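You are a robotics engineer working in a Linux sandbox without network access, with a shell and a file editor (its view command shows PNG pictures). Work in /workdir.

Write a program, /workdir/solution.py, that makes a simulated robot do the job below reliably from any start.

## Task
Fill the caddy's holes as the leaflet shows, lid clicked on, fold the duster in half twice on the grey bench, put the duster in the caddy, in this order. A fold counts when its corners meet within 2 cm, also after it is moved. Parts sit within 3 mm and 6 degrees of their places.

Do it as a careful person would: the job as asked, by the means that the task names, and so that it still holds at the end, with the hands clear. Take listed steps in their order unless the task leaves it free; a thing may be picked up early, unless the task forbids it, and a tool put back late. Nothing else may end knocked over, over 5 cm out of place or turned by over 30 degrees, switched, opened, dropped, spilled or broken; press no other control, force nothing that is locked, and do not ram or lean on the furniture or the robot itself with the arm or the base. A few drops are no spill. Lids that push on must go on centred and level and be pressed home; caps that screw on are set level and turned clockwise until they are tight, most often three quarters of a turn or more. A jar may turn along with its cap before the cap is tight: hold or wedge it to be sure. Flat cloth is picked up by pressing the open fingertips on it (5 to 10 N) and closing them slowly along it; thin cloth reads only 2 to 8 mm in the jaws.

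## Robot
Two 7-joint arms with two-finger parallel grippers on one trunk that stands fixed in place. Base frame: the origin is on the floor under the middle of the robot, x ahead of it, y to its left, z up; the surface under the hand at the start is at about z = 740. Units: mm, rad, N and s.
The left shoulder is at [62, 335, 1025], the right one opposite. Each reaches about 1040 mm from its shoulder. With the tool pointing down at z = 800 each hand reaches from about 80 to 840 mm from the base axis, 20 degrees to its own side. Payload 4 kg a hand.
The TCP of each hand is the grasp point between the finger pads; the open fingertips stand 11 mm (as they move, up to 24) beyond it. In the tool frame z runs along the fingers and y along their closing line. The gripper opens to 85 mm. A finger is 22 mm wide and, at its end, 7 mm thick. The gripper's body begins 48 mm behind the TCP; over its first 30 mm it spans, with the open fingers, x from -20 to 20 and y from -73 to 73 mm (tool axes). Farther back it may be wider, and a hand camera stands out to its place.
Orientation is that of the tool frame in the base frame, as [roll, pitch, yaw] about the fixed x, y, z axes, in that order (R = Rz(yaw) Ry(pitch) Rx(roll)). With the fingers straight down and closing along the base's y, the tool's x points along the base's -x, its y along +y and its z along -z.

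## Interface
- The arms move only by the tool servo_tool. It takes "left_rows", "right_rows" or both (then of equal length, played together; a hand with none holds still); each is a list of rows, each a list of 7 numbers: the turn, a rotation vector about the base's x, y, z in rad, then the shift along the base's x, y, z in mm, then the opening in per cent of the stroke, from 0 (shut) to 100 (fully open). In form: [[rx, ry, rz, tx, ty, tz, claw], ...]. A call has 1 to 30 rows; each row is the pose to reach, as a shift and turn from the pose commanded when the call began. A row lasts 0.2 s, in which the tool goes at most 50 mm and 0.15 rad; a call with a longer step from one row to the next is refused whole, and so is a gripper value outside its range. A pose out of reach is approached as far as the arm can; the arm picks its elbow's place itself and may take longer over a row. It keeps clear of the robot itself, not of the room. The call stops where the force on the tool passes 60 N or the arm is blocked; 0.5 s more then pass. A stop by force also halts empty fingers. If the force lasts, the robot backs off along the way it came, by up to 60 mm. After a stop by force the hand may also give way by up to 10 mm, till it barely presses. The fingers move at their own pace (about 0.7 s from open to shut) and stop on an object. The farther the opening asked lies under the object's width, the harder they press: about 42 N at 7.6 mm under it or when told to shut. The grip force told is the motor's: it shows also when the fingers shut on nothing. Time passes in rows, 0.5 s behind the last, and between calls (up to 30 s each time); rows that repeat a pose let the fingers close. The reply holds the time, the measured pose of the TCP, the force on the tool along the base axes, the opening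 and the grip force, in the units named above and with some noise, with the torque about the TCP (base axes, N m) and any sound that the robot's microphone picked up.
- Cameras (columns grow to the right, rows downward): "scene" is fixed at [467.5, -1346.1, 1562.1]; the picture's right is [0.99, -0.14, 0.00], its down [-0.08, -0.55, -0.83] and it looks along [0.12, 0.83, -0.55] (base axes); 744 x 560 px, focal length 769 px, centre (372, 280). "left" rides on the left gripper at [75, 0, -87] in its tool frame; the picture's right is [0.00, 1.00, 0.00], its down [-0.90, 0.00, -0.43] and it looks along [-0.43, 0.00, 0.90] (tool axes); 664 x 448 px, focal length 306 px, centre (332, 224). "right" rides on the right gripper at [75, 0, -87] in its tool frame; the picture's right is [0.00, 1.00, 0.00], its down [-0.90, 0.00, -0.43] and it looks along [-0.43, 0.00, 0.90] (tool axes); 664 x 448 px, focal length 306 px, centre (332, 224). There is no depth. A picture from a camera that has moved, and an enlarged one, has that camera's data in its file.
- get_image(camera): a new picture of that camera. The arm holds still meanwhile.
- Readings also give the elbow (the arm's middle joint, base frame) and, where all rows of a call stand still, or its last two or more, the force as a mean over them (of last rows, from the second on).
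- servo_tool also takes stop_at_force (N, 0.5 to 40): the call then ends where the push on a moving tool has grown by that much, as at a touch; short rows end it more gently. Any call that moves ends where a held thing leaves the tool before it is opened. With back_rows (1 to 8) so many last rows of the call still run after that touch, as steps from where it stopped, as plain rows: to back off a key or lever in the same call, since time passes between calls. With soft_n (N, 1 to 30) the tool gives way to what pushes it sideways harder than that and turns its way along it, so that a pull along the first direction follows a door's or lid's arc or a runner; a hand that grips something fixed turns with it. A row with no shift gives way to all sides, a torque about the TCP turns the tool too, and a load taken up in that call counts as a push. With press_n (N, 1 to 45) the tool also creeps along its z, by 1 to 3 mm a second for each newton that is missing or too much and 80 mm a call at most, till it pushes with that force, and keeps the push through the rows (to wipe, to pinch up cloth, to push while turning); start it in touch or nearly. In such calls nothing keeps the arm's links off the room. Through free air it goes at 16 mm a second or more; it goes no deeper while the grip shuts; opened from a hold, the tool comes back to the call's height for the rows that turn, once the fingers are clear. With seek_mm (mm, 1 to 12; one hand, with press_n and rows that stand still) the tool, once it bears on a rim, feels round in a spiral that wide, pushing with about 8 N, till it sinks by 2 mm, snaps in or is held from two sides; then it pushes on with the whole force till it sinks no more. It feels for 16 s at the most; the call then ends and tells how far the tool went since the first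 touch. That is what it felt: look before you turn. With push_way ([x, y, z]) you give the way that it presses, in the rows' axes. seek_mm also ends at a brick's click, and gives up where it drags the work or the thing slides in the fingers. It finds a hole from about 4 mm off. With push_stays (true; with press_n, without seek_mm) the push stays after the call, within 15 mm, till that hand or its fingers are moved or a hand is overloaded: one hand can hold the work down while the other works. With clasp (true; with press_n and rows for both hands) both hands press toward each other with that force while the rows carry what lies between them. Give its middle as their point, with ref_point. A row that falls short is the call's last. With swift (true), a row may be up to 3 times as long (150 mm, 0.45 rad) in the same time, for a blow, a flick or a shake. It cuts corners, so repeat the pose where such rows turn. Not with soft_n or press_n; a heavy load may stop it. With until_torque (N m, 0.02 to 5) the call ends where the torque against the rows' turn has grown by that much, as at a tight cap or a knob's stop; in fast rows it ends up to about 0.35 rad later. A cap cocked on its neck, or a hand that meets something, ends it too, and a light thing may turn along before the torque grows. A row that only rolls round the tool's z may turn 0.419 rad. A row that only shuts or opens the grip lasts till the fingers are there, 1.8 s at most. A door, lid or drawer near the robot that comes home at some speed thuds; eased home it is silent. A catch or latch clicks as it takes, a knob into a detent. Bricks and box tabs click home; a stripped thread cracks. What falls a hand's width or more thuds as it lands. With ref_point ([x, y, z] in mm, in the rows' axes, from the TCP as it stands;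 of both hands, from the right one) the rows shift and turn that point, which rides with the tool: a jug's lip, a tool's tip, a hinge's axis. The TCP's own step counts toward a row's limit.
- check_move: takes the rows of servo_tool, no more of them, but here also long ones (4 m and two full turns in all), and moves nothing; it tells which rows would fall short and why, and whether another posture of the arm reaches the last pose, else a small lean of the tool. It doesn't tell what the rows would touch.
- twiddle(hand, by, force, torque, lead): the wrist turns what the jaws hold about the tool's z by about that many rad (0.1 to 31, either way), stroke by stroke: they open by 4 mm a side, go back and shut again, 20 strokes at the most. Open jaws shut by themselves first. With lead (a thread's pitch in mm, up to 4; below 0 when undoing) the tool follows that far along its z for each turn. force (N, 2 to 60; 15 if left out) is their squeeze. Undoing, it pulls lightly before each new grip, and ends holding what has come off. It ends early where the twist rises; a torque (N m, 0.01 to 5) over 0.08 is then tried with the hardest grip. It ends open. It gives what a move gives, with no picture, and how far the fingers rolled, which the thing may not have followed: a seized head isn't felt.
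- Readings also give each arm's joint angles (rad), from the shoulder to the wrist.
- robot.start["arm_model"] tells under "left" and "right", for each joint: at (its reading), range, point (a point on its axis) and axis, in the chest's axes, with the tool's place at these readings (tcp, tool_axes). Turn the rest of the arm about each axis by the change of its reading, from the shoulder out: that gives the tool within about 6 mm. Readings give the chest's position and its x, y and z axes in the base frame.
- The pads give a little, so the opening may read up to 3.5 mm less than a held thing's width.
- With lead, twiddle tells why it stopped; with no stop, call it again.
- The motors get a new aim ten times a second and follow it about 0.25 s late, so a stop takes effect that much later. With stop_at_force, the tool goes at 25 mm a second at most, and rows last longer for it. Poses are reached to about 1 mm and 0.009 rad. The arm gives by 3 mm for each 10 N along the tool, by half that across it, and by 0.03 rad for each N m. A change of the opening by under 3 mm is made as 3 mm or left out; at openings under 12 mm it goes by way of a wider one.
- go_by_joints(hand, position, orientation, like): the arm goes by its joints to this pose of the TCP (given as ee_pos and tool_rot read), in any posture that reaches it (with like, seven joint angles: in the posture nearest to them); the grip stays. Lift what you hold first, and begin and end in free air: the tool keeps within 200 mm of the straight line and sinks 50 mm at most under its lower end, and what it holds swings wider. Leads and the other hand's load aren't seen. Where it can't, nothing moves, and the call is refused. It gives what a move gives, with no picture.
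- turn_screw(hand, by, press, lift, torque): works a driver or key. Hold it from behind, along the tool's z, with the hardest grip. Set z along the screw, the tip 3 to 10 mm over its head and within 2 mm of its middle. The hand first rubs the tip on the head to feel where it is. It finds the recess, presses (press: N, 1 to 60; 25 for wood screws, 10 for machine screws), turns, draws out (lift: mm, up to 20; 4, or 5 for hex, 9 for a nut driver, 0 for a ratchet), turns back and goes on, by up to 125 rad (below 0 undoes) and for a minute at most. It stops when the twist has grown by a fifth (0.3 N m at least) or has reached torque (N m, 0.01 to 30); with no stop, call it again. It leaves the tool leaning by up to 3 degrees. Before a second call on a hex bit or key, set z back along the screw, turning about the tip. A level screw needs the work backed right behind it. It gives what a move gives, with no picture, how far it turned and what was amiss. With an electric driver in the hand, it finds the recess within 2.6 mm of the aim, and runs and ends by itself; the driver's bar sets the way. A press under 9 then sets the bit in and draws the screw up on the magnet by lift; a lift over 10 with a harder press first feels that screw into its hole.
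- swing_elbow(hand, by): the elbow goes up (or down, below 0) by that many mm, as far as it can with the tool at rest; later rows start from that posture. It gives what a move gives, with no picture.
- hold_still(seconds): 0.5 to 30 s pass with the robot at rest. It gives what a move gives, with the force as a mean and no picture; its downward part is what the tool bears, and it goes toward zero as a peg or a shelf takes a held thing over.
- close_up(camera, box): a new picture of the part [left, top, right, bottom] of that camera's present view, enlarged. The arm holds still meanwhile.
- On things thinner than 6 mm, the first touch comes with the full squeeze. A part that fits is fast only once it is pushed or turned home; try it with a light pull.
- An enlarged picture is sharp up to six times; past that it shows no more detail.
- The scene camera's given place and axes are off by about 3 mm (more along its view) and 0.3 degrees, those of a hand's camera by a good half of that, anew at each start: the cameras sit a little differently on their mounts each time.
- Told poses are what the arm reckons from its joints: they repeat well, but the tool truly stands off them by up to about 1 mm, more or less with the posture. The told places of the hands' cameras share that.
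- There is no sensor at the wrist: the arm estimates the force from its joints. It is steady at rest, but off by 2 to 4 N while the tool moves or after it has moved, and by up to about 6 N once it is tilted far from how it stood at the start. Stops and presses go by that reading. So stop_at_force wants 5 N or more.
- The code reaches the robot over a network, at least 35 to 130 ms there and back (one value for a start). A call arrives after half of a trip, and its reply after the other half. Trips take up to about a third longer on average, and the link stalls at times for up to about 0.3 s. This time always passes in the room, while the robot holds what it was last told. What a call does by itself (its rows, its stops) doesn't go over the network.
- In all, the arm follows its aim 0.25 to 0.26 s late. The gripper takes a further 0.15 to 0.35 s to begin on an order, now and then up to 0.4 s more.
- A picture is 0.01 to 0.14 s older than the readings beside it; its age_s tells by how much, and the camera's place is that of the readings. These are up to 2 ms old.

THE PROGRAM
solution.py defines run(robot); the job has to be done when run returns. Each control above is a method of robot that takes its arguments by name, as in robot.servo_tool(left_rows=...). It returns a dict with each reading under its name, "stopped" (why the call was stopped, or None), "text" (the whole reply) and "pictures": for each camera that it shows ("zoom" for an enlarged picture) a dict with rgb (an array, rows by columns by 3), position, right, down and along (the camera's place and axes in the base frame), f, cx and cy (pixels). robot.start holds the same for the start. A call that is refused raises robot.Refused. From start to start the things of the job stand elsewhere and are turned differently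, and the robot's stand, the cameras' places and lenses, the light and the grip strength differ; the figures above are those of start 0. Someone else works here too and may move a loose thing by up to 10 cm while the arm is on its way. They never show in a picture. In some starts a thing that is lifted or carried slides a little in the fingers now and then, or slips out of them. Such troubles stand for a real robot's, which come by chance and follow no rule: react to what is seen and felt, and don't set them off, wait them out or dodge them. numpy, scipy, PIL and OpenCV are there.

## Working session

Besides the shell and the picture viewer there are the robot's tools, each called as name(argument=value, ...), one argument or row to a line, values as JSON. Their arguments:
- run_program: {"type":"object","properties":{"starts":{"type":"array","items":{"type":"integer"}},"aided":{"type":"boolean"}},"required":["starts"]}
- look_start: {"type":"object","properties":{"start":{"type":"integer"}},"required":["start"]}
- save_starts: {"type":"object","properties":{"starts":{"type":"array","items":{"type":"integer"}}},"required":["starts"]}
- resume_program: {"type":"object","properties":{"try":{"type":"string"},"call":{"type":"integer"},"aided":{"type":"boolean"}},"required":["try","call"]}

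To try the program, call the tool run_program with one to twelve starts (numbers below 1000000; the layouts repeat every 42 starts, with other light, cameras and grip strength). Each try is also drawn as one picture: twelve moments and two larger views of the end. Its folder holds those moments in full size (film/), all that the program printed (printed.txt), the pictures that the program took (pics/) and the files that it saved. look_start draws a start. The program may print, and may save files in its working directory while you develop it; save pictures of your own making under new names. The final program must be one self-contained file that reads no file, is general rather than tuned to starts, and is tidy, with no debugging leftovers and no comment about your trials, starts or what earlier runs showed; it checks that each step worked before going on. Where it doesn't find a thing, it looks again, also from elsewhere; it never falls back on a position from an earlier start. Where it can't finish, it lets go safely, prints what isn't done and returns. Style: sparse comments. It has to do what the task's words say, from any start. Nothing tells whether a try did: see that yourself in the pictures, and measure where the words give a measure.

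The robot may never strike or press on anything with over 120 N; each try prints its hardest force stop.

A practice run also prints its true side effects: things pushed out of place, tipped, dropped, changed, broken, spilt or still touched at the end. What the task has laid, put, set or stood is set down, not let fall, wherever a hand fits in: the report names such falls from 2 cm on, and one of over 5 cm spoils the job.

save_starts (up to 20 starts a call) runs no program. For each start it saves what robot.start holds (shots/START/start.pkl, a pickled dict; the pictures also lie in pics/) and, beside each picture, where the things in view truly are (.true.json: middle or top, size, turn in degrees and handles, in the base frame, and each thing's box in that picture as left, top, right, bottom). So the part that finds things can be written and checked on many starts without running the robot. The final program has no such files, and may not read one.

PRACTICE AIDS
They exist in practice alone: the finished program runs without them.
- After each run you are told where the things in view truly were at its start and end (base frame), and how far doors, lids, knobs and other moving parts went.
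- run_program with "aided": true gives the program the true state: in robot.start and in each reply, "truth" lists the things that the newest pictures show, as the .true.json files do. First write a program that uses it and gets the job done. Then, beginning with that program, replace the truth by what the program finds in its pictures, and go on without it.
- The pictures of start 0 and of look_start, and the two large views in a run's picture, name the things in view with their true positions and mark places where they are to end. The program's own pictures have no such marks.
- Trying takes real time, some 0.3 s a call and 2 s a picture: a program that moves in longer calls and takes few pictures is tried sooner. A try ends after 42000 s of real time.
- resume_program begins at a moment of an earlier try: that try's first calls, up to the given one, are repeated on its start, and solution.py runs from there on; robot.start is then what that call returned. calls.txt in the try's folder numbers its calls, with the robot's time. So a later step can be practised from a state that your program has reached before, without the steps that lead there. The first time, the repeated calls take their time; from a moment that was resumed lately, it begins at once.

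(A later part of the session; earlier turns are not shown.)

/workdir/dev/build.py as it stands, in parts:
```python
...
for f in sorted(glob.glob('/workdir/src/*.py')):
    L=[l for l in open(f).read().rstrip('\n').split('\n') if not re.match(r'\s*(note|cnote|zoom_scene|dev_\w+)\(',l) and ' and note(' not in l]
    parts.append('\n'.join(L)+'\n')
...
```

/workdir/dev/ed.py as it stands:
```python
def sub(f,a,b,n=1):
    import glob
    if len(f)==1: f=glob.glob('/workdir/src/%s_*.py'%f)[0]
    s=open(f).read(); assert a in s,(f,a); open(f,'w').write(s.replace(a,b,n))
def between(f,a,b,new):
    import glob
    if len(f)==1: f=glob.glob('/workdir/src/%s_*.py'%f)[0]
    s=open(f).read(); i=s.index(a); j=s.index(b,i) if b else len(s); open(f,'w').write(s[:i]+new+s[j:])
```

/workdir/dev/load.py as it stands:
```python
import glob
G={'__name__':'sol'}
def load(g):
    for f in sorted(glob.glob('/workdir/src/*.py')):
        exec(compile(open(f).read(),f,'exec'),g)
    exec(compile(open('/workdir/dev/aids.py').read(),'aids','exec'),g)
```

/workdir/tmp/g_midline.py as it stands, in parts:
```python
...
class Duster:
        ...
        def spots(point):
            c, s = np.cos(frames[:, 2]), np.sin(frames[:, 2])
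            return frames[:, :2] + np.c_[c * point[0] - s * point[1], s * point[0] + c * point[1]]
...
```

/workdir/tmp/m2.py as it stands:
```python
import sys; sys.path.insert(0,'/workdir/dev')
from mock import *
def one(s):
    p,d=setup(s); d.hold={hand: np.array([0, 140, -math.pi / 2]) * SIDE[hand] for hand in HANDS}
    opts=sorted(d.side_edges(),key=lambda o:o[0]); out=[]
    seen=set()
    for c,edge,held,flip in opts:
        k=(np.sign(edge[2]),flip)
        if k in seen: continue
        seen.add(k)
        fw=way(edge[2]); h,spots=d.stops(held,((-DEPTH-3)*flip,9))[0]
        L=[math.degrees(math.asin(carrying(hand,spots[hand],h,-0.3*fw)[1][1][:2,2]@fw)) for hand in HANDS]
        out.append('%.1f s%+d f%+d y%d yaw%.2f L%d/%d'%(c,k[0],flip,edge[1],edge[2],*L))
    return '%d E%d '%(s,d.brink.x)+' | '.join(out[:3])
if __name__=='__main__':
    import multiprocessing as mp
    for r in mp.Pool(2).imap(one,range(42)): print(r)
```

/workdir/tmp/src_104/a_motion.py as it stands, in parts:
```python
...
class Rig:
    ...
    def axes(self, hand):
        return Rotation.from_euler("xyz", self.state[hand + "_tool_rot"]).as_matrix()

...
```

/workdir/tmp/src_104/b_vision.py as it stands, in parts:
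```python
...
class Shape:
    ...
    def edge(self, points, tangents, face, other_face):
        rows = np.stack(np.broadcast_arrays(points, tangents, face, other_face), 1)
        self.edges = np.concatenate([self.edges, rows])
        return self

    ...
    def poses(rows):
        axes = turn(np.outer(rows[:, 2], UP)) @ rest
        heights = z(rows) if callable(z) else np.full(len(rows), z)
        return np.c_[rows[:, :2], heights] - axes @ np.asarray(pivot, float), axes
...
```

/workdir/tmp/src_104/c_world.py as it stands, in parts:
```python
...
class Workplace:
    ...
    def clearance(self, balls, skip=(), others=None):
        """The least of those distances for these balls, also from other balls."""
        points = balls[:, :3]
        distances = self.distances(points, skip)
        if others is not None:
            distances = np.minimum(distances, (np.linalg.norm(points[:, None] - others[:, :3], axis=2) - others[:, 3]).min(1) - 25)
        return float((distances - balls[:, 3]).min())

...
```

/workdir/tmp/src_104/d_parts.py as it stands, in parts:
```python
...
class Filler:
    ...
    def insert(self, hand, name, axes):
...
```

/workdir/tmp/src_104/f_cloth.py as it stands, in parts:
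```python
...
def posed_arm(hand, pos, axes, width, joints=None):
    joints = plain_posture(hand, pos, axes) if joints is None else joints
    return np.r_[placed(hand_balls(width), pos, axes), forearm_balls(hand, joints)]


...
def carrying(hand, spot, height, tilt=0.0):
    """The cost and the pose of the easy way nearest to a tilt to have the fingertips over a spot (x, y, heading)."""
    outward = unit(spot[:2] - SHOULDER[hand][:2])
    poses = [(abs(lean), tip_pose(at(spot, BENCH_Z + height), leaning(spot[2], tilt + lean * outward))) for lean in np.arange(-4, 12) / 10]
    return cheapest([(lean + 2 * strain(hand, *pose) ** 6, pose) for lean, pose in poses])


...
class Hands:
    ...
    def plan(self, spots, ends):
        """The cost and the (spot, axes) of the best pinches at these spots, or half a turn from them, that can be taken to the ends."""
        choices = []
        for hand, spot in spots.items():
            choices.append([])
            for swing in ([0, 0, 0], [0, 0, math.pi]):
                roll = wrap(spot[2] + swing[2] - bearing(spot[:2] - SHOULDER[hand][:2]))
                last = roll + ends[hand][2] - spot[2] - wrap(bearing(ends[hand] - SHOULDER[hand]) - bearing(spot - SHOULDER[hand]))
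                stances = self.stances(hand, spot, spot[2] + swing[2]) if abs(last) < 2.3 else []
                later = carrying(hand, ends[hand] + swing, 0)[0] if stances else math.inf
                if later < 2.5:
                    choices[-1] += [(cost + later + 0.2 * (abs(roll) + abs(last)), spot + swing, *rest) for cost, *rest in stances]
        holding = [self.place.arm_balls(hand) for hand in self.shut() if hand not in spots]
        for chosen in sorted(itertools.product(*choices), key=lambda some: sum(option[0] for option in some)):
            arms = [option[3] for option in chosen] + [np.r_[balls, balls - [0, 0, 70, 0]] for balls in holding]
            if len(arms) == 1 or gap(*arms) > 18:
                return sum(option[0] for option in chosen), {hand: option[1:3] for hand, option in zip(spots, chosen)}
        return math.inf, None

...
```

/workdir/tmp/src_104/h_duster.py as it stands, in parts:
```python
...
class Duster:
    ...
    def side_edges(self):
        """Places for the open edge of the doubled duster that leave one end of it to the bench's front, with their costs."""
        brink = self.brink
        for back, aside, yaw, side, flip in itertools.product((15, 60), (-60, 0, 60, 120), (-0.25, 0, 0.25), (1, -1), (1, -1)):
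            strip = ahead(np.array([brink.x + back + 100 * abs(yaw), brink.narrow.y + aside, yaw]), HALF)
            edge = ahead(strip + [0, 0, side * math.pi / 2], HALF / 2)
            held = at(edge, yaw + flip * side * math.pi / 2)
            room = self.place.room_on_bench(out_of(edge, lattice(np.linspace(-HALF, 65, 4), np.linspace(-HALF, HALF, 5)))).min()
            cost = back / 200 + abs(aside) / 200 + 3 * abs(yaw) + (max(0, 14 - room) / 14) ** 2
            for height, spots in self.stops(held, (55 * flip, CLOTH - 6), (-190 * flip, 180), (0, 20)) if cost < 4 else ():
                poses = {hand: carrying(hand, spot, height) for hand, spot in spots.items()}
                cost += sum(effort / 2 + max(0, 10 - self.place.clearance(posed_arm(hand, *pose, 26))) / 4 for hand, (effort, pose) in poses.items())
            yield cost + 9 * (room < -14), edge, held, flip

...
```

```bash
cd /workdir && cat > tmp/e.py <<'E'
import sys; sys.path.insert(0,'/workdir/dev')
from ed import *
sub('h','(15, 60), (-60, 0, 60, 120), (-0.25, 0, 0.25)','(15, 60), range(-120, 121, 60), (-0.25, 0, 0.25)')
sub('h','''                poses = {hand: carrying(hand, spot, height) for hand, spot in spots.items()}
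                cost += sum(effort / 2 + max(0, 10 - self.place.clearance(posed_arm(hand, *pose, 26))) / 4 for hand, (effort, pose) in poses.items())
''','''                for hand, spot in spots.items():
                    effort, (pos, axes) = carrying(hand, spot, height)
                    cost += effort / 2 + max(0, 10 - self.place.clearance(posed_arm(hand, pos, axes, 26))) / 4
                    cost += 5 * max(0, axes[:2, 2] @ way(edge[2]) - 0.2) * (height < 100)
''')
E
python3 tmp/e.py; time python3 tmp/m2.py | cut -d'|' -f1,2 | grep -v 'E2[16]5\|E315'
```

```text
0 E415 3.1 s-1 f+1 y-96 yaw-1.32 L5/-17 | 3.1 s+1 f+1 y96 yaw1.32 L-17/5 
2 E465 3.7 s-1 f-1 y5 yaw-1.82 L-17/-36 | 4.0 s+1 f+1 y156 yaw1.32 L-17/14 
4 E365 2.4 s+1 f+1 y96 yaw1.32 L-17/2 | 2.7 s-1 f+1 y-96 yaw-1.32 L2/-17 
8 E415 3.1 s-1 f+1 y-96 yaw-1.32 L5/-17 | 3.1 s+1 f+1 y96 yaw1.32 L-17/5 
11 E415 3.1 s+1 f+1 y96 yaw1.32 L-17/5 | 3.2 s-1 f-1 y5 yaw-1.82 L-17/-34 
13 E365 2.4 s-1 f+1 y-96 yaw-1.32 L2/-17 | 2.4 s+1 f+1 y96 yaw1.32 L-17/2 
14 E415 3.1 s+1 f+1 y96 yaw1.32 L-17/5 | 3.2 s-1 f-1 y5 yaw-1.82 L-17/-34 
15 E465 3.7 s+1 f-1 y-5 yaw1.82 L-36/-17 | 3.7 s-1 f-1 y5 yaw-1.82 L-17/-36 
20 E365 2.2 s+1 f+1 y136 yaw1.32 L-17/3 | 2.7 s-1 f-1 y45 yaw-1.82 L-17/-36 
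22 E365 2.2 s+1 f+1 y136 yaw1.32 L-17/3 | 2.7 s-1 f-1 y45 yaw-1.82 L-17/-36 
24 E365 2.4 s-1 f-1 y142 yaw-1.57 L-17/-36 | 2.9 s+1 f+1 y238 yaw1.57 L-17/9 
25 E415 3.1 s-1 f+1 y-96 yaw-1.32 L5/-17 | 3.1 s+1 f+1 y96 yaw1.32 L-17/5 
26 E365 2.5 s-1 f+1 y-96 yaw-1.32 L2/-17 | 2.9 s+1 f-1 y-5 yaw1.82 L-35/-17 
28 E365 2.4 s-1 f+1 y-96 yaw-1.32 L2/-17 | 2.4 s+1 f+1 y96 yaw1.32 L-17/2 
30 E365 2.4 s-1 f+1 y-96 yaw-1.32 L2/-17 | 2.4 s+1 f+1 y96 yaw1.32 L-17/2 
33 E465 3.7 s+1 f-1 y-5 yaw1.82 L-36/-17 | 3.7 s-1 f-1 y5 yaw-1.82 L-17/-36 
35 E415 3.2 s-1 f-1 y5 yaw-1.82 L-17/-34 | 3.5 s+1 f+1 y156 yaw1.32 L-17/11 
40 E365 2.4 s+1 f+1 y96 yaw1.32 L-17/2 | 2.9 s+1 f-1 y-5 yaw1.82 L-35/-17 
41 E365 2.4 s-1 f+1 y-96 yaw-1.32 L2/-17 | 2.4 s+1 f+1 y96 yaw1.32 L-17/2 
real	0m37.278s
user	1m11.908s
sys	0m0.083s
```

```bash
cd /workdir && time python3 tmp/m1.py | cut -c1-170 | grep -v " ok " ; cat tmp/stub_full.py; cat dev/aids.py
```

```text
17 E315 y0 j1 0.09:0 turn the right hand did not reach its place ROUTE fault right 1 30.38 [389.2 138. 829.1] [-0.8 0.3 -0.3 1.9 0.1 1. 0.4] | ROUTE fault right 2 33.60 [
38 E315 y0 j1 0.09:0 turn the right hand did not reach its place ROUTE fault right 1 31.52 [389.2 118. 829.1] [-0.8 0.3 -0.3 1.9 0.1 1. 0.4] | ROUTE fault right 2 33.34 [
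import os; os.environ['OPENBLAS_NUM_THREADS']='1'
import sys; sys.path.insert(0,'/workdir/dev')
import load; load.load(globals())
_run=run
def run(robot):
    try:
        if robot.start['clock']<1: return _run(robot)
        place=restore(robot)
        d=Duster(place); d.__dict__.update(place.extra or {})
        d.put_away()
    except Enough: pass
import time as _time, pickle as _pickle
np.set_printoptions(precision=1,suppress=True,linewidth=200)
def truth(rig,name):
    for t in rig.state.get('truth') or []:
        if t['name']==name: return t
def corners(rig):
    t=truth(rig,'duster')
    return None if t is None else np.array(t['own_corners'])
def zoom_scene(rig,p,r=250):
    v=View(rig.robot.start['pictures']['scene']) if 'scene' in rig.robot.start['pictures'] else View(_pickle.load(open('/workdir/shots/%d/start.pkl'%(startno()%42),'rb'))['pictures']['scene'])
    rig._sv=v
    c=v.project(p); s=r*v.f/norm(p-v.origin)
    return rig.look('scene',[max(0,c[0]-s*1.33),max(0,c[1]-s),min(744,c[0]+s*1.33),min(560,c[1]+s)])
def show(rig,tag):
    t=truth(rig,'duster')
    print(tag,'t=%.0f'%rig.state['clock'],'real %.0f'%(_time.time()-_T0),'w',rig.width('left'),rig.width('right'),None if t is None else (np.array(t['own_corners']).astype(int).tolist(),t['lies_open'],{k:v for k,v in t.items() if k not in('name','centre','corners','own_corners','lies_open','box')}),rig.state['stopped'] or '')
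_T0=_time.time()
_RIG=[None]
def note(*a):
    r=_RIG[0]
    s=' '.join(('%.2f'%x if isinstance(x,float) else np.array2string(x,precision=2 if abs(x).max()<20 else 1) if isinstance(x,np.ndarray) and x.size else str(x)) for x in a).replace('\n','')
    if r is None: print(s); return
    with open('notes.txt','a') as f: f.write('[%d t%.0f] %s\n'%(getattr(r,'_n',0),r.state.get('clock',0),s))
_STD=('clock','left_','right_','chest','left joints','right joints','taken')
_call0=Rig.call
def _call(self,name,**a):
    _RIG[0]=self; self._n=getattr(self,'_n',0)+1; t0=_time.time()
    try: r=_call0(self,name,**a)
    except Exception as e:
        note('REFUSED',name,str(e.__cause__)[:300]); raise
    extra=' | '.join(l for l in r['text'].split('\n') if not l.startswith(_STD) and 'times; it has' not in l and not (l.startswith('hardest press') and l==getattr(self,'_hp',None)))
    for l in r['text'].split('\n'):
        if l.startswith('hardest press'): self._hp=l
    hs=[h for h in HANDS if h+'_rows' in a or a.get('hand')==h]
    with open('trace.txt','a') as f:
        f.write('%d t%.1f (%.0fs) %s %s '%(self._n,self.state['clock'],_time.time()-_T0,name,{k:(len(v) if k.endswith('_rows') and isinstance(v,list) else v) for k,v in a.items()}))
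        for h in hs:
            hd,ln=split_axes(self.axes(h)); f.write('%s %s hd%.0f lean%s w%.1f F%s J%s '%(h[0],self.pos(h),math.degrees(hd),np.round(np.degrees(ln)),self.width(h),self.force(h),np.array(self.state[h+'_joint angles'])))
        t=truth(self,'duster')
        if t and hs: f.write(' C%s'%np.array(t['own_corners']).astype(int).tolist())
        f.write(' '+extra+'\n')
    if extra and 'changed by as much as was asked' not in extra and not (extra.startswith('stops so far') and '|' not in extra): note('  >>',extra[:260])
    if 'camera' in a:
        c=a['camera']
        with open('views.pkl','ab') as f: _pickle.dump((self._n,c,(self.pos(c),self.axes(c),self.width(c),self.mount[c]) if c in HANDS else None,self.cast.get(c),{k:v for k,v in self.state.items() if k not in('pictures','text','arm_model')}),f)
    return r
Rig.call=_call
def checkpoint(place,tag,extra=None):
    r=place.rig
    _pickle.dump(dict(n=r._n,extra=extra,sig=np.r_[r.pos('left'),r.pos('right'),r.state['clock']],lens={h:__import__('types').SimpleNamespace(size=v.size,f=v.f,centre=v.centre) for h,v in r.lens.items()},claw=r.claw,mount=r.mount,cast=r.cast,place={k:v for k,v in place.__dict__.items() if k!='rig'}),open('cp_%s.pkl'%tag,'wb'))
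    note('CHECKPOINT',tag)
TN={'can':'blue polish can','lid':'can lid','stick':'white lime stick','bar':'red rouge bar','brush':'dabbing brush'}
def true_hold(rig,hand,name,origin,axes):
    t=truth(rig,TN[name])
    if not t: return ''
    d=np.array(t['centre'])-origin-SIZES[name][1]/2*axes[:,2]
    return 'TRUE(tool) %s tilt %s pitch %.1f'%(rig.axes(hand).T@d,t['tilt'],rig.axes(hand)[2,0])
def restore(robot):
    import glob
    for f in sorted(glob.glob('/workdir/runs/*/cp_*.pkl'))[::-1]:
        d=_pickle.load(open(f,'rb'))
        if 'sig' in d and abs(np.array(d['sig'])-np.r_[robot.start['left_ee_pos'],robot.start['right_ee_pos'],robot.start['clock']]).max()<2.5:
            r=Rig(robot); r.claw,r.mount,r.cast,r.lens,r._n=d['claw'],d['mount'],d['cast'],d['lens'],d['n']
            p=Workplace(r); p.__dict__.update(d['place']); p.extra=d.get('extra'); _RIG[0]=r; note('restored',f); return p
def cnote(c,tag):
    t=truth(c.rig,'duster'); k=np.array(t['own_corners'])
    note(tag,k.astype(int).tolist(),'sides',[int(norm(k[i]-k[i-1])) for i in range(4)],'open',t['lies_open'],'top',t['top_z'],'w',c.rig.width('left'),c.rig.width('right'))
def startno():
    import os,re
    return int(re.search(r'start(\d+)',os.getcwd()).group(1))

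def tipinfo(rig,t):
    k=corners(rig); d=np.linalg.norm(k[:,:2]-t[:2],axis=1); j=int(d.argmin())
    return (j,int(d[j]))
def expno():
    n=int(open('/workdir/tmp/exp').read()); open('/workdir/tmp/exp','w').write(str(n+1)); return n
def true_gap(rig,folds):
    k=corners(rig); D=np.linalg.norm(k[:,None]-k,axis=2)
    return float(D.max() if folds==2 else min(max(D[0,1],D[2,3]),max(D[0,3],D[1,2])))
class Enough(Exception): pass
def dev_neat(d,outline,frame,size):
    rig=d.rig; d.count=getattr(d,'count',0)+1; tray=d.place.ground(frame)!=BENCH_Z
    checkpoint(d.place,'f%d_%d'%(d.folds+tray,d.count),{k:v for k,v in d.__dict__.items() if k in('middle','folds','open_way')})
    g=true_gap(rig,d.folds) if d.folds else 0
    note('NEAT',d.folds+tray,size,float(outline.area/size.prod()),True,'gap',g)
    print('%d:%s'%(d.folds+tray,'%d'%g if d.folds else '%.2f'%(outline.area/CLOTH**2)),end=' ')
    if d.folds+tray<3 and (_time.time()-_T0>DEV_LIMIT+600*(d.folds>0 and g<20) ): raise Enough()
def dev_gap(d,corner,z,est):
    note('SEEN',d.folds,corner,z,est,true_gap(d.rig,d.folds)); print('(%.0f)'%est,end=' ')
def dev_filled(place):
    print('filled',end=' | '); checkpoint(place,'filled')
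DEV_LIMIT=2700
import builtins as _b
def print(*a,**k):
    if not (a and 'trying again' in str(a[0])): _b.print(*a,**k)
def dev_held(h):
    for hd in HANDS:
        if h.rig.claw[hd]<3: h.rig.peer(hd,h.tip(hd),50)
    cnote(h,'HELD %s %s'%(h.tip('left'),h.tip('right')))
def dev_trouble(d,t):
    note('TROUBLE',t); d.troubles=getattr(d,'troubles',[])+[str(t)]
    if len(d.troubles)>7 and len(set(d.troubles[-8:]))==1: raise Enough()
def tz(rig,name):
    t=truth(rig,TN[name]); return t and (t['centre'][2],t.get('tilt'))
def dev_passes(d,o,chosen=None):
    T=o.tips(); d.kinds={'C':list(d.corner_pairs(o,T)),'H':d.hem_pairs(o,T)}
    if chosen is not None and chosen.spots:
        k=[k for k,v in d.kinds.items() if any(np.allclose(p.start,chosen.start) for p in v)][0]; print(k,end=' ')
        note('KINDS',k,*['%s %.1f'%(k,min([p.cost for p in v],default=99)) for k,v in d.kinds.items()])
def dev_say(t): print(t,end=' '); note('SAY',t)
def dev_glance(d,o,hand):
    d.rig.peer(hand,at(o.middle,CLOTH_Z),230)
    cnote(d,'LOOK 0 area %.2f GLANCE'%(o.area/CLOTH**2)); print('%.2f'%(o.area/CLOTH**2),end=' ')
real	1m51.015s
user	3m35.170s
sys	0m0.084s
```

```bash
cd /workdir && sed -i "s/ and ' and note(' not in l\]/ and ' and note(' not in l and ' and dev_' not in l]/" dev/build.py && python3 dev/build.py tmp/built.py && cp tmp/stub_full.py solution.py
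```

```text
undefined set()
twice []
2771 lines, longest 144
```

run_program(
  starts=[422,435,444,453,455,437,458,421,429,440,436,434],
  aided=true,
)

```text
start 422: the program ran to its end; ended at 863 s after 416 calls; force stops 0; side effects: none; picture: runs/104_start422/film.png
truly, at the start (base frame, mm): wooden caddy middle [628.0, -341.0, 757.0], turned -178.0 degrees; blue polish can middle [524.0, -48.0, 761.0], turned 97.0 degrees; white lime stick middle [684.0, 277.0, 768.0], turned -94.0 degrees; red rouge bar middle [575.0, 357.0, 771.0], turned -164.0 degrees; dabbing brush middle [646.0, -140.0, 781.0], turned -38.0 degrees; can lid middle [688.0, 94.0, 745.0], turned -174.0 degrees; duster middle [768.0, 284.0, 762.0], its own corners [[802.0, 367.0, 741.0], [785.0, 285.0, 741.0], [783.0, 143.0, 741.0], [695.0, 224.0, 777.0]], 23% lying open; grey bench top [825.0, -30.0, 740.0], turned -90.0 degrees; caddy top [629.0, -383.0, 746.0], turned -178.0 degrees
truly, at the end (base frame, mm): wooden caddy middle [628.0, -341.0, 757.0], turned -178.0 degrees; blue polish can middle [698.0, -225.0, 767.0], turned 113.0 degrees; white lime stick middle [632.0, -228.0, 774.0], turned -77.0 degrees; red rouge bar middle [581.0, -230.0, 777.0], turned -88.0 degrees; dabbing brush middle [534.0, -232.0, 787.0], turned -51.0 degrees; can lid middle [698.0, -225.0, 786.0], turned 143.0 degrees; duster middle [699.0, 9.0, 743.0], its own corners [[795.0, -125.0, 741.0], [789.0, 59.0, 750.0], [562.0, 15.0, 741.0], [556.0, -131.0, 741.0]], 64% lying open; grey bench top [825.0, -30.0, 740.0], turned -90.0 degrees; caddy top [630.0, -383.0, 746.0], turned -178.0 degrees
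filled | 0:0.21 C 0.40 k2 0.35 k1 0.62 0:0.60 C 0.69 0:0.70 C 0.65 0:0.68 C 0.66 0:0.68 C 0.66 0:0.70 C 0.67 0:0.69 C 0.66 0:0.67 C 0.65 0:0.67 C 0.60 0:0.64

start 435: the program ran to its end; ended at 825 s after 387 calls; force stops 0; side effects: none; picture: runs/104_start435/film.png
truly, at the start (base frame, mm): wooden caddy middle [711.0, -285.0, 757.0], turned 107.0 degrees; blue polish can middle [606.0, 177.0, 761.0], turned -13.0 degrees; white lime stick middle [623.0, 297.0, 768.0], turned 151.0 degrees; red rouge bar middle [525.0, 38.0, 771.0], turned 115.0 degrees; dabbing brush middle [618.0, 101.0, 781.0], turned -45.0 degrees; can lid middle [792.0, -13.0, 745.0], turned 76.0 degrees; duster middle [773.0, 145.0, 757.0], its own corners [[785.0, 247.0, 741.0], [784.0, 153.0, 741.0], [763.0, 9.0, 741.0], [742.0, 53.0, 749.0]], 20% lying open; grey bench top [825.0, -130.0, 740.0], turned -90.0 degrees; caddy top [671.0, -297.0, 746.0], turned 107.0 degrees
truly, at the end (base frame, mm): wooden caddy middle [723.0, -283.0, 757.0], turned 103.0 degrees; blue polish can middle [850.0, -328.0, 767.0], turned -89.0 degrees; white lime stick middle [835.0, -265.0, 774.0], turned 73.0 degrees; red rouge bar middle [823.0, -215.0, 777.0], turned 13.0 degrees; dabbing brush middle [812.0, -169.0, 787.0], turned -104.0 degrees; can lid middle [850.0, -328.0, 786.0], turned -31.0 degrees; duster middle [730.0, 20.0, 745.0], its own corners [[811.0, 165.0, 750.0], [616.0, 172.0, 750.0], [608.0, -135.0, 746.0], [802.0, -119.0, 766.0]], 63% lying open; grey bench top [825.0, -130.0, 740.0], turned -90.0 degrees; caddy top [682.0, -293.0, 746.0], turned 103.0 degrees
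filled | 0:0.17 C 0.22 L 0.16 k2 0.29 L 0.25 k2 0.37 k1 0.35 k2 0.42 0:0.42 C 0.61 0:0.62 C 0.75 0:0.77 0:0.47 C 0.63 0:0.63

start 444: the program ran to its end; ended at 953 s after 456 calls; force stops 0; side effects: none; picture: runs/104_start444/film.png
truly, at the start (base frame, mm): wooden caddy middle [606.0, -165.0, 757.0], turned 7.0 degrees; blue polish can middle [503.0, 173.0, 761.0], turned -154.0 degrees; white lime stick middle [637.0, 44.0, 768.0], turned -60.0 degrees; red rouge bar middle [403.0, 431.0, 771.0], turned 58.0 degrees; dabbing brush middle [473.0, 107.0, 781.0], turned -86.0 degrees; can lid middle [541.0, 413.0, 745.0], turned 152.0 degrees; duster middle [673.0, 290.0, 757.0], its own corners [[674.0, 405.0, 741.0], [678.0, 315.0, 741.0], [660.0, 153.0, 741.0], [730.0, 259.0, 768.0]], 23% lying open; grey bench top [725.0, 20.0, 740.0], turned -90.0 degrees; caddy top [601.0, -123.0, 746.0], turned 7.0 degrees
truly, at the end (base frame, mm): wooden caddy middle [606.0, -165.0, 757.0], turned 7.0 degrees; blue polish can middle [545.0, -285.0, 767.0], turned 118.0 degrees; white lime stick middle [612.0, -278.0, 774.0], turned -83.0 degrees; red rouge bar middle [662.0, -272.0, 777.0], turned -83.0 degrees; dabbing brush middle [708.0, -267.0, 787.0], turned -125.0 degrees; can lid middle [545.0, -285.0, 786.0], turned 39.0 degrees; duster middle [591.0, 211.0, 744.0], its own corners [[435.0, 77.0, 741.0], [457.0, 368.0, 741.0], [669.0, 357.0, 741.0], [632.0, 94.0, 762.0]], 75% lying open; grey bench top [725.0, 20.0, 740.0], turned -90.0 degrees; caddy top [601.0, -123.0, 746.0], turned 7.0 degrees
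filled | 0:0.20 C 0.49 k2 0.37 k1 0.84 0:0.86 EAR 0:1.01 1:14 (12) (4) 2:37 L 0.38 k2 0.27 L 0.28 k2 0.34 k2 0.58 0:0.58 C 0.73 0:0.75

start 453: the program ran to its end; ended at 542 s after 280 calls; force stops 0; side effects: none; picture: runs/104_start453/film.png
truly, at the start (base frame, mm): wooden caddy middle [681.0, -348.0, 757.0], turned 53.0 degrees; blue polish can middle [727.0, 16.0, 761.0], turned -17.0 degrees; white lime stick middle [579.0, 333.0, 768.0], turned 76.0 degrees; red rouge bar middle [582.0, 438.0, 771.0], turned -30.0 degrees; dabbing brush middle [749.0, -135.0, 781.0], turned -166.0 degrees; can lid middle [528.0, 145.0, 745.0], turned -60.0 degrees; duster middle [735.0, 197.0, 760.0], its own corners [[776.0, 290.0, 741.0], [751.0, 196.0, 741.0], [661.0, 64.0, 741.0], [723.0, 159.0, 767.0]], 23% lying open; grey bench top [825.0, -30.0, 740.0], turned -90.0 degrees; caddy top [647.0, -322.0, 746.0], turned 53.0 degrees
truly, at the end (base frame, mm): wooden caddy middle [681.0, -348.0, 757.0], turned 53.0 degrees; blue polish can middle [727.0, -475.0, 767.0], turned -69.0 degrees; white lime stick middle [654.0, -347.0, 774.0], turned 76.0 degrees; red rouge bar middle [582.0, 438.0, 771.0], turned -30.0 degrees; can lid middle [727.0, -475.0, 786.0], turned -97.0 degrees; duster middle [735.0, 197.0, 760.0], its own corners [[776.0, 290.0, 741.0], [751.0, 196.0, 741.0], [661.0, 64.0, 741.0], [723.0, 159.0, 767.0]], 23% lying open; grey bench top [825.0, -30.0, 740.0], turned -90.0 degrees; caddy top [647.0, -322.0, 746.0], turned 53.0 degrees
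Stopping: the stick was not found.
Not done: the stick is not in its place.
Not done: the bar is not in its place.
Not done: the brush is not in its place.
Not done: the duster does not lie folded twice in the caddy.

start 455: the program ran to its end; ended at 695 s after 331 calls; force stops 0; side effects: none; picture: runs/104_start455/film.png
truly, at the start (base frame, mm): wooden caddy middle [669.0, -505.0, 757.0], turned -169.0 degrees; blue polish can middle [633.0, -82.0, 761.0], turned 65.0 degrees; white lime stick middle [692.0, -202.0, 768.0], turned -14.0 degrees; red rouge bar middle [558.0, 122.0, 771.0], turned 13.0 degrees; dabbing brush middle [600.0, 239.0, 781.0], turned -31.0 degrees; can lid middle [503.0, 365.0, 745.0], turned -8.0 degrees; duster middle [718.0, 202.0, 757.0], its own corners [[746.0, 293.0, 741.0], [722.0, 217.0, 741.0], [678.0, 51.0, 741.0], [743.0, 188.0, 756.0]], 21% lying open; grey bench top [775.0, -130.0, 740.0], turned -90.0 degrees; caddy top [677.0, -547.0, 746.0], turned -169.0 degrees; leaflet middle [867.0, -53.0, 873.0], turned -99.0 degrees
truly, at the end (base frame, mm): wooden caddy middle [669.0, -505.0, 757.0], turned -169.0 degrees; blue polish can middle [719.0, -380.0, 767.0], turned 1.0 degrees; white lime stick middle [654.0, -393.0, 774.0], turned -18.0 degrees; red rouge bar middle [605.0, -402.0, 777.0], turned 11.0 degrees; dabbing brush middle [558.0, -411.0, 787.0], turned -34.0 degrees; can lid middle [719.0, -380.0, 786.0], turned -27.0 degrees; duster middle [697.0, -558.0, 748.0], its own corners [[775.0, -612.0, 759.0], [779.0, -612.0, 749.0], [780.0, -615.0, 748.0], [781.0, -618.0, 747.0]], 27% lying open; grey bench top [775.0, -130.0, 740.0], turned -90.0 degrees; caddy top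 [676.0, -546.0, 746.0], turned -169.0 degrees
filled | 0:0.18 C 0.41 k2 0.66 0:0.65 C 0.86 0:0.87 1:9 (10) (9) 2:6 (7) 3:14 (9)

start 437: the program ran to its end; ended at 815 s after 392 calls; force stops 0; side effects: none; picture: runs/104_start437/film.png
truly, at the start (base frame, mm): wooden caddy middle [595.0, -285.0, 757.0], turned 177.0 degrees; blue polish can middle [519.0, 440.0, 761.0], turned -55.0 degrees; white lime stick middle [376.0, 152.0, 768.0], turned 30.0 degrees; red rouge bar middle [368.0, 205.0, 771.0], turned -139.0 degrees; dabbing brush middle [515.0, 1.0, 781.0], turned -146.0 degrees; can lid middle [448.0, 311.0, 745.0], turned -87.0 degrees; duster middle [644.0, 241.0, 759.0], its own corners [[700.0, 327.0, 741.0], [651.0, 257.0, 741.0], [561.0, 106.0, 741.0], [703.0, 194.0, 741.0]], 23% lying open; grey bench top [675.0, -30.0, 740.0], turned -90.0 degrees; caddy top [592.0, -327.0, 746.0], turned 177.0 degrees; leaflet middle [868.0, -41.0, 873.0], turned -82.0 degrees
truly, at the end (base frame, mm): wooden caddy middle [594.0, -285.0, 757.0], turned 177.0 degrees; blue polish can middle [674.0, -176.0, 767.0], turned -149.0 degrees; white lime stick middle [608.0, -172.0, 774.0], turned -34.0 degrees; red rouge bar middle [557.0, -169.0, 777.0], turned 177.0 degrees; dabbing brush middle [510.0, -167.0, 787.0], turned -179.0 degrees; can lid middle [674.0, -176.0, 786.0], turned -153.0 degrees; duster middle [598.0, -320.0, 748.0], its own corners [[676.0, -254.0, 748.0], [676.0, -255.0, 749.0], [665.0, -252.0, 749.0], [676.0, -253.0, 747.0]], 26% lying open; grey bench top [675.0, -30.0, 740.0], turned -90.0 degrees; caddy top [592.0, -327.0, 746.0], turned 177.0 degrees
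filled | 0:0.20 C 0.43 k2 0.52 k1 0.59 0:0.57 C 0.67 0:0.70 NARROW 0:0.88 TURN C 0.84 0:0.85 1:7 (2) (8) 2:8 (8) 3:11 (12)

start 458: the program ran to its end; ended at 663 s after 336 calls; force stops 0; side effects: none; picture: runs/104_start458/film.png
truly, at the start (base frame, mm): wooden caddy middle [623.0, -317.0, 757.0], turned -175.0 degrees; blue polish can middle [474.0, 314.0, 761.0], turned -111.0 degrees; white lime stick middle [577.0, -39.0, 768.0], turned -106.0 degrees; red rouge bar middle [388.0, -57.0, 771.0], turned 117.0 degrees; dabbing brush middle [573.0, -94.0, 781.0], turned -82.0 degrees; can lid middle [460.0, 516.0, 745.0], turned -3.0 degrees; duster middle [602.0, 314.0, 758.0], its own corners [[644.0, 403.0, 741.0], [610.0, 312.0, 741.0], [537.0, 177.0, 741.0], [613.0, 265.0, 755.0]], 22% lying open; grey bench top [675.0, -30.0, 740.0], turned -90.0 degrees; caddy top [626.0, -359.0, 746.0], turned -175.0 degrees
truly, at the end (base frame, mm): wooden caddy middle [623.0, -317.0, 757.0], turned -175.0 degrees; blue polish can middle [686.0, -198.0, 767.0], turned -121.0 degrees; white lime stick middle [620.0, -204.0, 774.0], turned -160.0 degrees; red rouge bar middle [569.0, -208.0, 777.0], turned 95.0 degrees; dabbing brush middle [522.0, -212.0, 788.0], turned -106.0 degrees; can lid middle [686.0, -198.0, 786.0], turned -10.0 degrees; duster middle [632.0, 26.0, 752.0], its own corners [[659.0, 80.0, 742.0], [575.0, -99.0, 745.0], [569.0, 81.0, 741.0], [636.0, 194.0, 741.0]], 30% lying open; grey bench top [675.0, -30.0, 740.0], turned -90.0 degrees; caddy top [626.0, -359.0, 746.0], turned -175.0 degrees
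filled | 0:0.20 C 0.37 k2 0.58 0:0.60 C 0.42 k2 0.44 k1 0.40 k2 0.23 L 0.22 k2 0.26 k2 0.24 0:0.27 C 0:0.27

start 421: the program ran to its end; ended at 801 s after 409 calls; force stops 0; side effects: none; picture: runs/104_start421/film.png
truly, at the start (base frame, mm): wooden caddy middle [483.0, -292.0, 757.0], turned -150.0 degrees; blue polish can middle [358.0, 429.0, 761.0], turned 18.0 degrees; white lime stick middle [307.0, -53.0, 768.0], turned 26.0 degrees; red rouge bar middle [380.0, 207.0, 771.0], turned 18.0 degrees; dabbing brush middle [380.0, 87.0, 781.0], turned -98.0 degrees; can lid middle [354.0, 290.0, 745.0], turned 33.0 degrees; duster middle [529.0, 172.0, 762.0], its own corners [[542.0, 270.0, 741.0], [531.0, 190.0, 740.0], [505.0, 30.0, 741.0], [576.0, 129.0, 741.0]], 21% lying open; grey bench top [575.0, -130.0, 740.0], turned -90.0 degrees; caddy top [504.0, -328.0, 746.0], turned -150.0 degrees; leaflet middle [790.0, -214.0, 873.0], turned -90.0 degrees
truly, at the end (base frame, mm): wooden caddy middle [483.0, -292.0, 757.0], turned -150.0 degrees; blue polish can middle [491.0, -158.0, 767.0], turned -41.0 degrees; white lime stick middle [434.0, -191.0, 774.0], turned 11.0 degrees; red rouge bar middle [390.0, -216.0, 777.0], turned 30.0 degrees; dabbing brush middle [348.0, -240.0, 788.0], turned -128.0 degrees; can lid middle [491.0, -158.0, 786.0], turned 18.0 degrees; duster middle [581.0, 65.0, 747.0], its own corners [[563.0, -100.0, 745.0], [499.0, 183.0, 748.0], [514.0, 230.0, 741.0], [541.0, -79.0, 741.0]], 38% lying open; grey bench top [575.0, -130.0, 740.0], turned -90.0 degrees; caddy top [504.0, -329.0, 746.0], turned -150.0 degrees
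filled | 0:0.17 C 0.40 k2 0.48 k1 0.42 k2 0.34 k2 0.61 0:0.64 NARROW 0:0.94 1:28 (2) (32) (12) C 0.44 k2 0.30 k2 0.36 k1 0.36 0:0.37

start 429: the program ran to its end; ended at 758 s after 389 calls; force stops 0; side effects: none; picture: runs/104_start429/film.png
truly, at the start (base frame, mm): wooden caddy middle [483.0, -251.0, 757.0], turned -87.0 degrees; blue polish can middle [348.0, 57.0, 761.0], turned -163.0 degrees; white lime stick middle [497.0, -37.0, 768.0], turned 73.0 degrees; red rouge bar middle [359.0, 214.0, 771.0], turned 29.0 degrees; dabbing brush middle [322.0, 408.0, 781.0], turned 83.0 degrees; can lid middle [352.0, 298.0, 745.0], turned -135.0 degrees; duster middle [532.0, 301.0, 761.0], its own corners [[612.0, 407.0, 741.0], [559.0, 329.0, 741.0], [394.0, 231.0, 741.0], [544.0, 284.0, 760.0]], 23% lying open; grey bench top [575.0, -30.0, 740.0], turned -90.0 degrees; caddy top [525.0, -249.0, 746.0], turned -87.0 degrees; leaflet middle [817.0, -118.0, 873.0], turned -91.0 degrees
truly, at the end (base frame, mm): wooden caddy middle [483.0, -252.0, 757.0], turned -87.0 degrees; blue polish can middle [367.0, -185.0, 767.0], turned -159.0 degrees; white lime stick middle [370.0, -250.0, 774.0], turned 136.0 degrees; red rouge bar middle [373.0, -302.0, 777.0], turned 94.0 degrees; dabbing brush middle [376.0, -348.0, 787.0], turned 147.0 degrees; can lid middle [367.0, -185.0, 786.0], turned -117.0 degrees; duster middle [566.0, 16.0, 748.0], its own corners [[591.0, 122.0, 756.0], [509.0, 168.0, 741.0], [427.0, -20.0, 741.0], [549.0, -95.0, 749.0]], 50% lying open; grey bench top [575.0, -30.0, 740.0], turned -90.0 degrees; caddy top [525.0, -250.0, 746.0], turned -87.0 degrees
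filled | 0:0.18 C 0.28 k2 0.46 0:0.49 C 0.38 k2 0.59 0:0.64 C 0.60 0:0.60 C 0.33 0:0.36 C 0.26 k2 0.21 L 0.38 k1 0.42 0:0.48

start 440: the program ran to its end; ended at 811 s after 386 calls; force stops 0; side effects: none; picture: runs/104_start440/film.png
truly, at the start (base frame, mm): wooden caddy middle [638.0, -247.0, 757.0], turned -13.0 degrees; blue polish can middle [571.0, 301.0, 761.0], turned 152.0 degrees; white lime stick middle [444.0, -249.0, 768.0], turned -126.0 degrees; red rouge bar middle [466.0, -28.0, 771.0], turned 93.0 degrees; dabbing brush middle [399.0, 73.0, 781.0], turned 84.0 degrees; can lid middle [470.0, 69.0, 745.0], turned 23.0 degrees; duster middle [672.0, 145.0, 761.0], its own corners [[709.0, 241.0, 741.0], [679.0, 153.0, 741.0], [629.0, -1.0, 741.0], [728.0, 90.0, 741.0]], 22% lying open; grey bench top [725.0, -130.0, 740.0], turned -90.0 degrees; caddy top [648.0, -207.0, 746.0], turned -13.0 degrees
truly, at the end (base frame, mm): wooden caddy middle [638.0, -248.0, 757.0], turned -13.0 degrees; blue polish can middle [540.0, -341.0, 767.0], turned 109.0 degrees; white lime stick middle [604.0, -355.0, 774.0], turned -153.0 degrees; red rouge bar middle [654.0, -368.0, 777.0], turned 77.0 degrees; dabbing brush middle [699.0, -379.0, 787.0], turned 28.0 degrees; can lid middle [540.0, -341.0, 786.0], turned -35.0 degrees; duster middle [670.0, 98.0, 745.0], its own corners [[644.0, 265.0, 741.0], [608.0, -45.0, 750.0], [602.0, -49.0, 754.0], [630.0, 232.0, 756.0]], 34% lying open; grey bench top [725.0, -130.0, 740.0], turned -90.0 degrees; caddy top [648.0, -207.0, 746.0], turned -13.0 degrees
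filled | 0:0.19 C 0.28 L 0.30 k2 0.37 k1 0.26 L 0.36 k2 0.43 k1 0.65 0:0.63 1:15 C 0.30 L 0.27 k2 0.27 L 0.30 k2 0.31 0:0.31

start 436: the program ran to its end; ended at 632 s after 313 calls; force stops 0; side effects: none; picture: runs/104_start436/film.png
truly, at the start (base frame, mm): wooden caddy middle [566.0, -431.0, 757.0], turned 87.0 degrees; blue polish can middle [686.0, -219.0, 761.0], turned -88.0 degrees; white lime stick middle [539.0, -215.0, 768.0], turned -133.0 degrees; red rouge bar middle [455.0, 84.0, 771.0], turned -31.0 degrees; dabbing brush middle [474.0, -45.0, 781.0], turned -177.0 degrees; can lid middle [477.0, 266.0, 745.0], turned 28.0 degrees; duster middle [556.0, 157.0, 759.0], its own corners [[597.0, 254.0, 749.0], [560.0, 171.0, 741.0], [486.0, 25.0, 741.0], [577.0, 106.0, 742.0]], 22% lying open; grey bench top [675.0, -130.0, 740.0], turned -90.0 degrees; caddy top [524.0, -429.0, 746.0], turned 87.0 degrees; leaflet middle [861.0, -63.0, 873.0], turned -89.0 degrees
truly, at the end (base frame, mm): wooden caddy middle [569.0, -434.0, 757.0], turned 87.0 degrees; blue polish can middle [678.0, -514.0, 767.0], turned -120.0 degrees; white lime stick middle [681.0, -448.0, 774.0], turned 119.0 degrees; red rouge bar middle [684.0, -398.0, 777.0], turned -93.0 degrees; dabbing brush middle [687.0, -351.0, 787.0], turned -120.0 degrees; can lid middle [678.0, -514.0, 786.0], turned -95.0 degrees; duster middle [538.0, -426.0, 748.0], its own corners [[612.0, -358.0, 747.0], [607.0, -365.0, 758.0], [608.0, -355.0, 748.0], [604.0, -353.0, 747.0]], 27% lying open; grey bench top [675.0, -130.0, 740.0], turned -90.0 degrees; caddy top [527.0, -432.0, 746.0], turned 87.0 degrees
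filled | 0:0.19 C 0.21 L 0.29 k2 0.50 k1 0.71 0:0.76 1:9 (11) (2) 2:13 (14) 3:16 (15)

start 434: the program ran to its end; ended at 825 s after 391 calls; force stops 0; side effects: none; picture: runs/104_start434/film.png
truly, at the start (base frame, mm): wooden caddy middle [673.0, -301.0, 757.0], turned -29.0 degrees; blue polish can middle [566.0, 11.0, 761.0], turned -174.0 degrees; white lime stick middle [529.0, 217.0, 768.0], turned 162.0 degrees; red rouge bar middle [537.0, 144.0, 771.0], turned -138.0 degrees; dabbing brush middle [505.0, 410.0, 781.0], turned -103.0 degrees; can lid middle [606.0, 344.0, 745.0], turned -16.0 degrees; duster middle [758.0, 218.0, 762.0], its own corners [[774.0, 319.0, 741.0], [752.0, 232.0, 740.0], [689.0, 83.0, 741.0], [817.0, 168.0, 741.0]], 23% lying open; grey bench top [775.0, -30.0, 740.0], turned -90.0 degrees; caddy top [694.0, -264.0, 746.0], turned -29.0 degrees
truly, at the end (base frame, mm): wooden caddy middle [672.0, -300.0, 757.0], turned -30.0 degrees; blue polish can middle [551.0, -361.0, 767.0], turned 171.0 degrees; white lime stick middle [608.0, -394.0, 774.0], turned 72.0 degrees; red rouge bar middle [653.0, -420.0, 777.0], turned 150.0 degrees; dabbing brush middle [694.0, -443.0, 787.0], turned 135.0 degrees; can lid middle [551.0, -361.0, 786.0], turned -1.0 degrees; duster middle [716.0, -258.0, 748.0], its own corners [[809.0, -229.0, 749.0], [814.0, -235.0, 748.0], [812.0, -232.0, 748.0], [812.0, -231.0, 747.0]], 27% lying open; grey bench top [775.0, -30.0, 740.0], turned -90.0 degrees; caddy top [693.0, -263.0, 746.0], turned -30.0 degrees
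filled | 0:0.20 C 0.39 0:0.43 C 0.34 0:0.38 C 0.64 0:0.66 C 0.84 0:0.86 1:3 (6) (2) 2:7 (9) 3:7 (2)
```

```bash
cd /workdir; tar cf keep/104.tar runs/104_*/pics 2>/dev/null; du -sh keep; df -h . | tail -1; cut -c1-220 runs/104_start453/notes.txt | tail -60
```

```text
2.8G	keep
/dev/vda        252G  9.9G   72G  13% /
[157 t283] spot stick False [ 961.4 -166.2    0. ] 0.22
[157 t283] spot stick True [ 947.1 -149.8    3.2] 0.41
[157 t283] plan stick [inf inf inf inf inf inf inf inf inf inf inf inf inf inf inf inf inf inf inf inf inf inf inf inf] left False
[160 t289] sight stick [ 945.6 -168.2   -3.2] 0.39 [ -1.54 -18.44  -0.04]
[160 t289] TROUBLE the arms have no way to do it
[164 t295] spot stick False [ 595.9 -655.     0. ] 0.10
[164 t295] spot stick True [ 492.1 -362.3    1. ] 0.27
[168 t304] spot stick False [634.8  83.3   0. ] 0.11
[168 t304] spot stick True [747.8 102.3   2.5] 0.28
[172 t310] spot stick False [661.9 179.1   0. ] 0.16
[172 t310] spot stick True [772.2 139.7   0.4] 0.21
[176 t317] spot stick False [ 684.2 -590.5    0. ] 0.09
[176 t317] spot stick True [ 494.5 -269.1    2.5] 0.34
[180 t326] spot stick False [ 965.4 -167.5    0. ] 0.22
[180 t326] spot stick True [634.8 101.4   0.3] 0.29
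[184 t335] spot stick False [902.8 128.    0. ] 0.12
[184 t335] spot stick True [811.  225.7   3.5] 0.22
[189 t346] spot stick False [ 978.9 -173.1    0. ] 0.06
[189 t346] spot stick True [ 641.9 -154.2    3.7] 0.24
[193 t352] spot stick False [ 654.3 -347.8    0. ] 0.54
[193 t352] spot stick True [ 509.2 -119.5    0.5] 0.29
[198 t362] spot stick False [474.1 -87.5   0. ] 0.13
[198 t362] spot stick True [ 776.3 -121.6    4.2] 0.44
[198 t362] plan brush [inf inf inf inf inf inf inf inf inf inf inf inf inf inf inf inf inf inf inf inf inf inf inf inf 3.  1.  2.9 1. ] right False
[201 t370] sight brush [ 749.8 -135.1    0. ] 0.43 [-1.52 -0.67  0.  ]
[205 t378] grip brush 21.60 42.90 [ 0.43  0.24 -0.21]
[208 t381] slide brush -1.00 0.00 0.46 TRUE(tool) [-0.5  0.1  0.6] tilt 1 pitch 0.2
[211 t388] plan stick [inf inf inf 3.  inf inf inf 3.4 inf inf inf 3.1] right False
[213 t394] sight stick [ 780.5 -126.    -1.6] 0.03 [ 4.12 -4.33  0.45]
[213 t394] TROUBLE the stick is not where it was
[215 t395] sight stick [ 785.6 -127.6   -1.6] 0.02 [ 9.26 -5.95  0.47]
[217 t400] caddy [ 681.6 -347.8    0.9] 0.67
[221 t403] spot stick False [ 655.4 -347.7    0. ] 0.54
[221 t403] spot stick True [ 501.6 -368.     2.5] 0.27
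[225 t411] spot stick False [474.4 -87.4   0. ] 0.13
[225 t411] spot stick True [733.   84.    2.4] 0.26
[230 t424] spot stick False [713.  287.5   0. ] 0.16
[230 t424] spot stick True [631.2 109.2   0.2] 0.23
[234 t434] spot stick False [ 518.7 -263.9    0. ] 0.08
[234 t434] spot stick True [ 495.2 -268.1    2.5] 0.40
[239 t448] spot stick False [ 956.2 -166.7    0. ] 0.22
[239 t448] spot stick True [635.  100.1   0.3] 0.30
[243 t456] spot stick False [901.6 132.1   0. ] 0.16
[243 t456] spot stick True [650.8 174.3   5.6] 0.28
[247 t464] spot stick False [1021.5 -170.2    0. ] 0.05
[247 t464] spot stick True [ 671.7 -175.7    4.2] 0.13
[251 t470] spot stick False [ 654.5 -347.5    0. ] 0.56
[251 t470] spot stick True [ 495.5 -364.6    1.2] 0.27
[256 t481] spot stick False [485.  157.4   0. ] 0.03
[256 t481] spot stick True [602.9 -46.2   4.2] 0.27
[261 t494] spot stick False [712.2 287.5   0. ] 0.16
[261 t494] spot stick True [628.7 122.9   0.1] 0.22
[265 t505] spot stick False [ 840.9 -572.3    0. ] 0.11
[265 t505] spot stick True [ 496.3 -266.9    2.5] 0.40
[270 t518] spot stick False [ 965.6 -167.9    0. ] 0.21
[270 t518] spot stick True [635.6  97.4   0.3] 0.28
[274 t526] spot stick False [902.5 132.6   0. ] 0.15
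[274 t526] spot stick True [649.9 173.    5.6] 0.28
[278 t534] spot stick False [1022.7 -175.5    0. ] 0.10
[278 t534] spot stick True [ 642.  -154.9    3.7] 0.23
```

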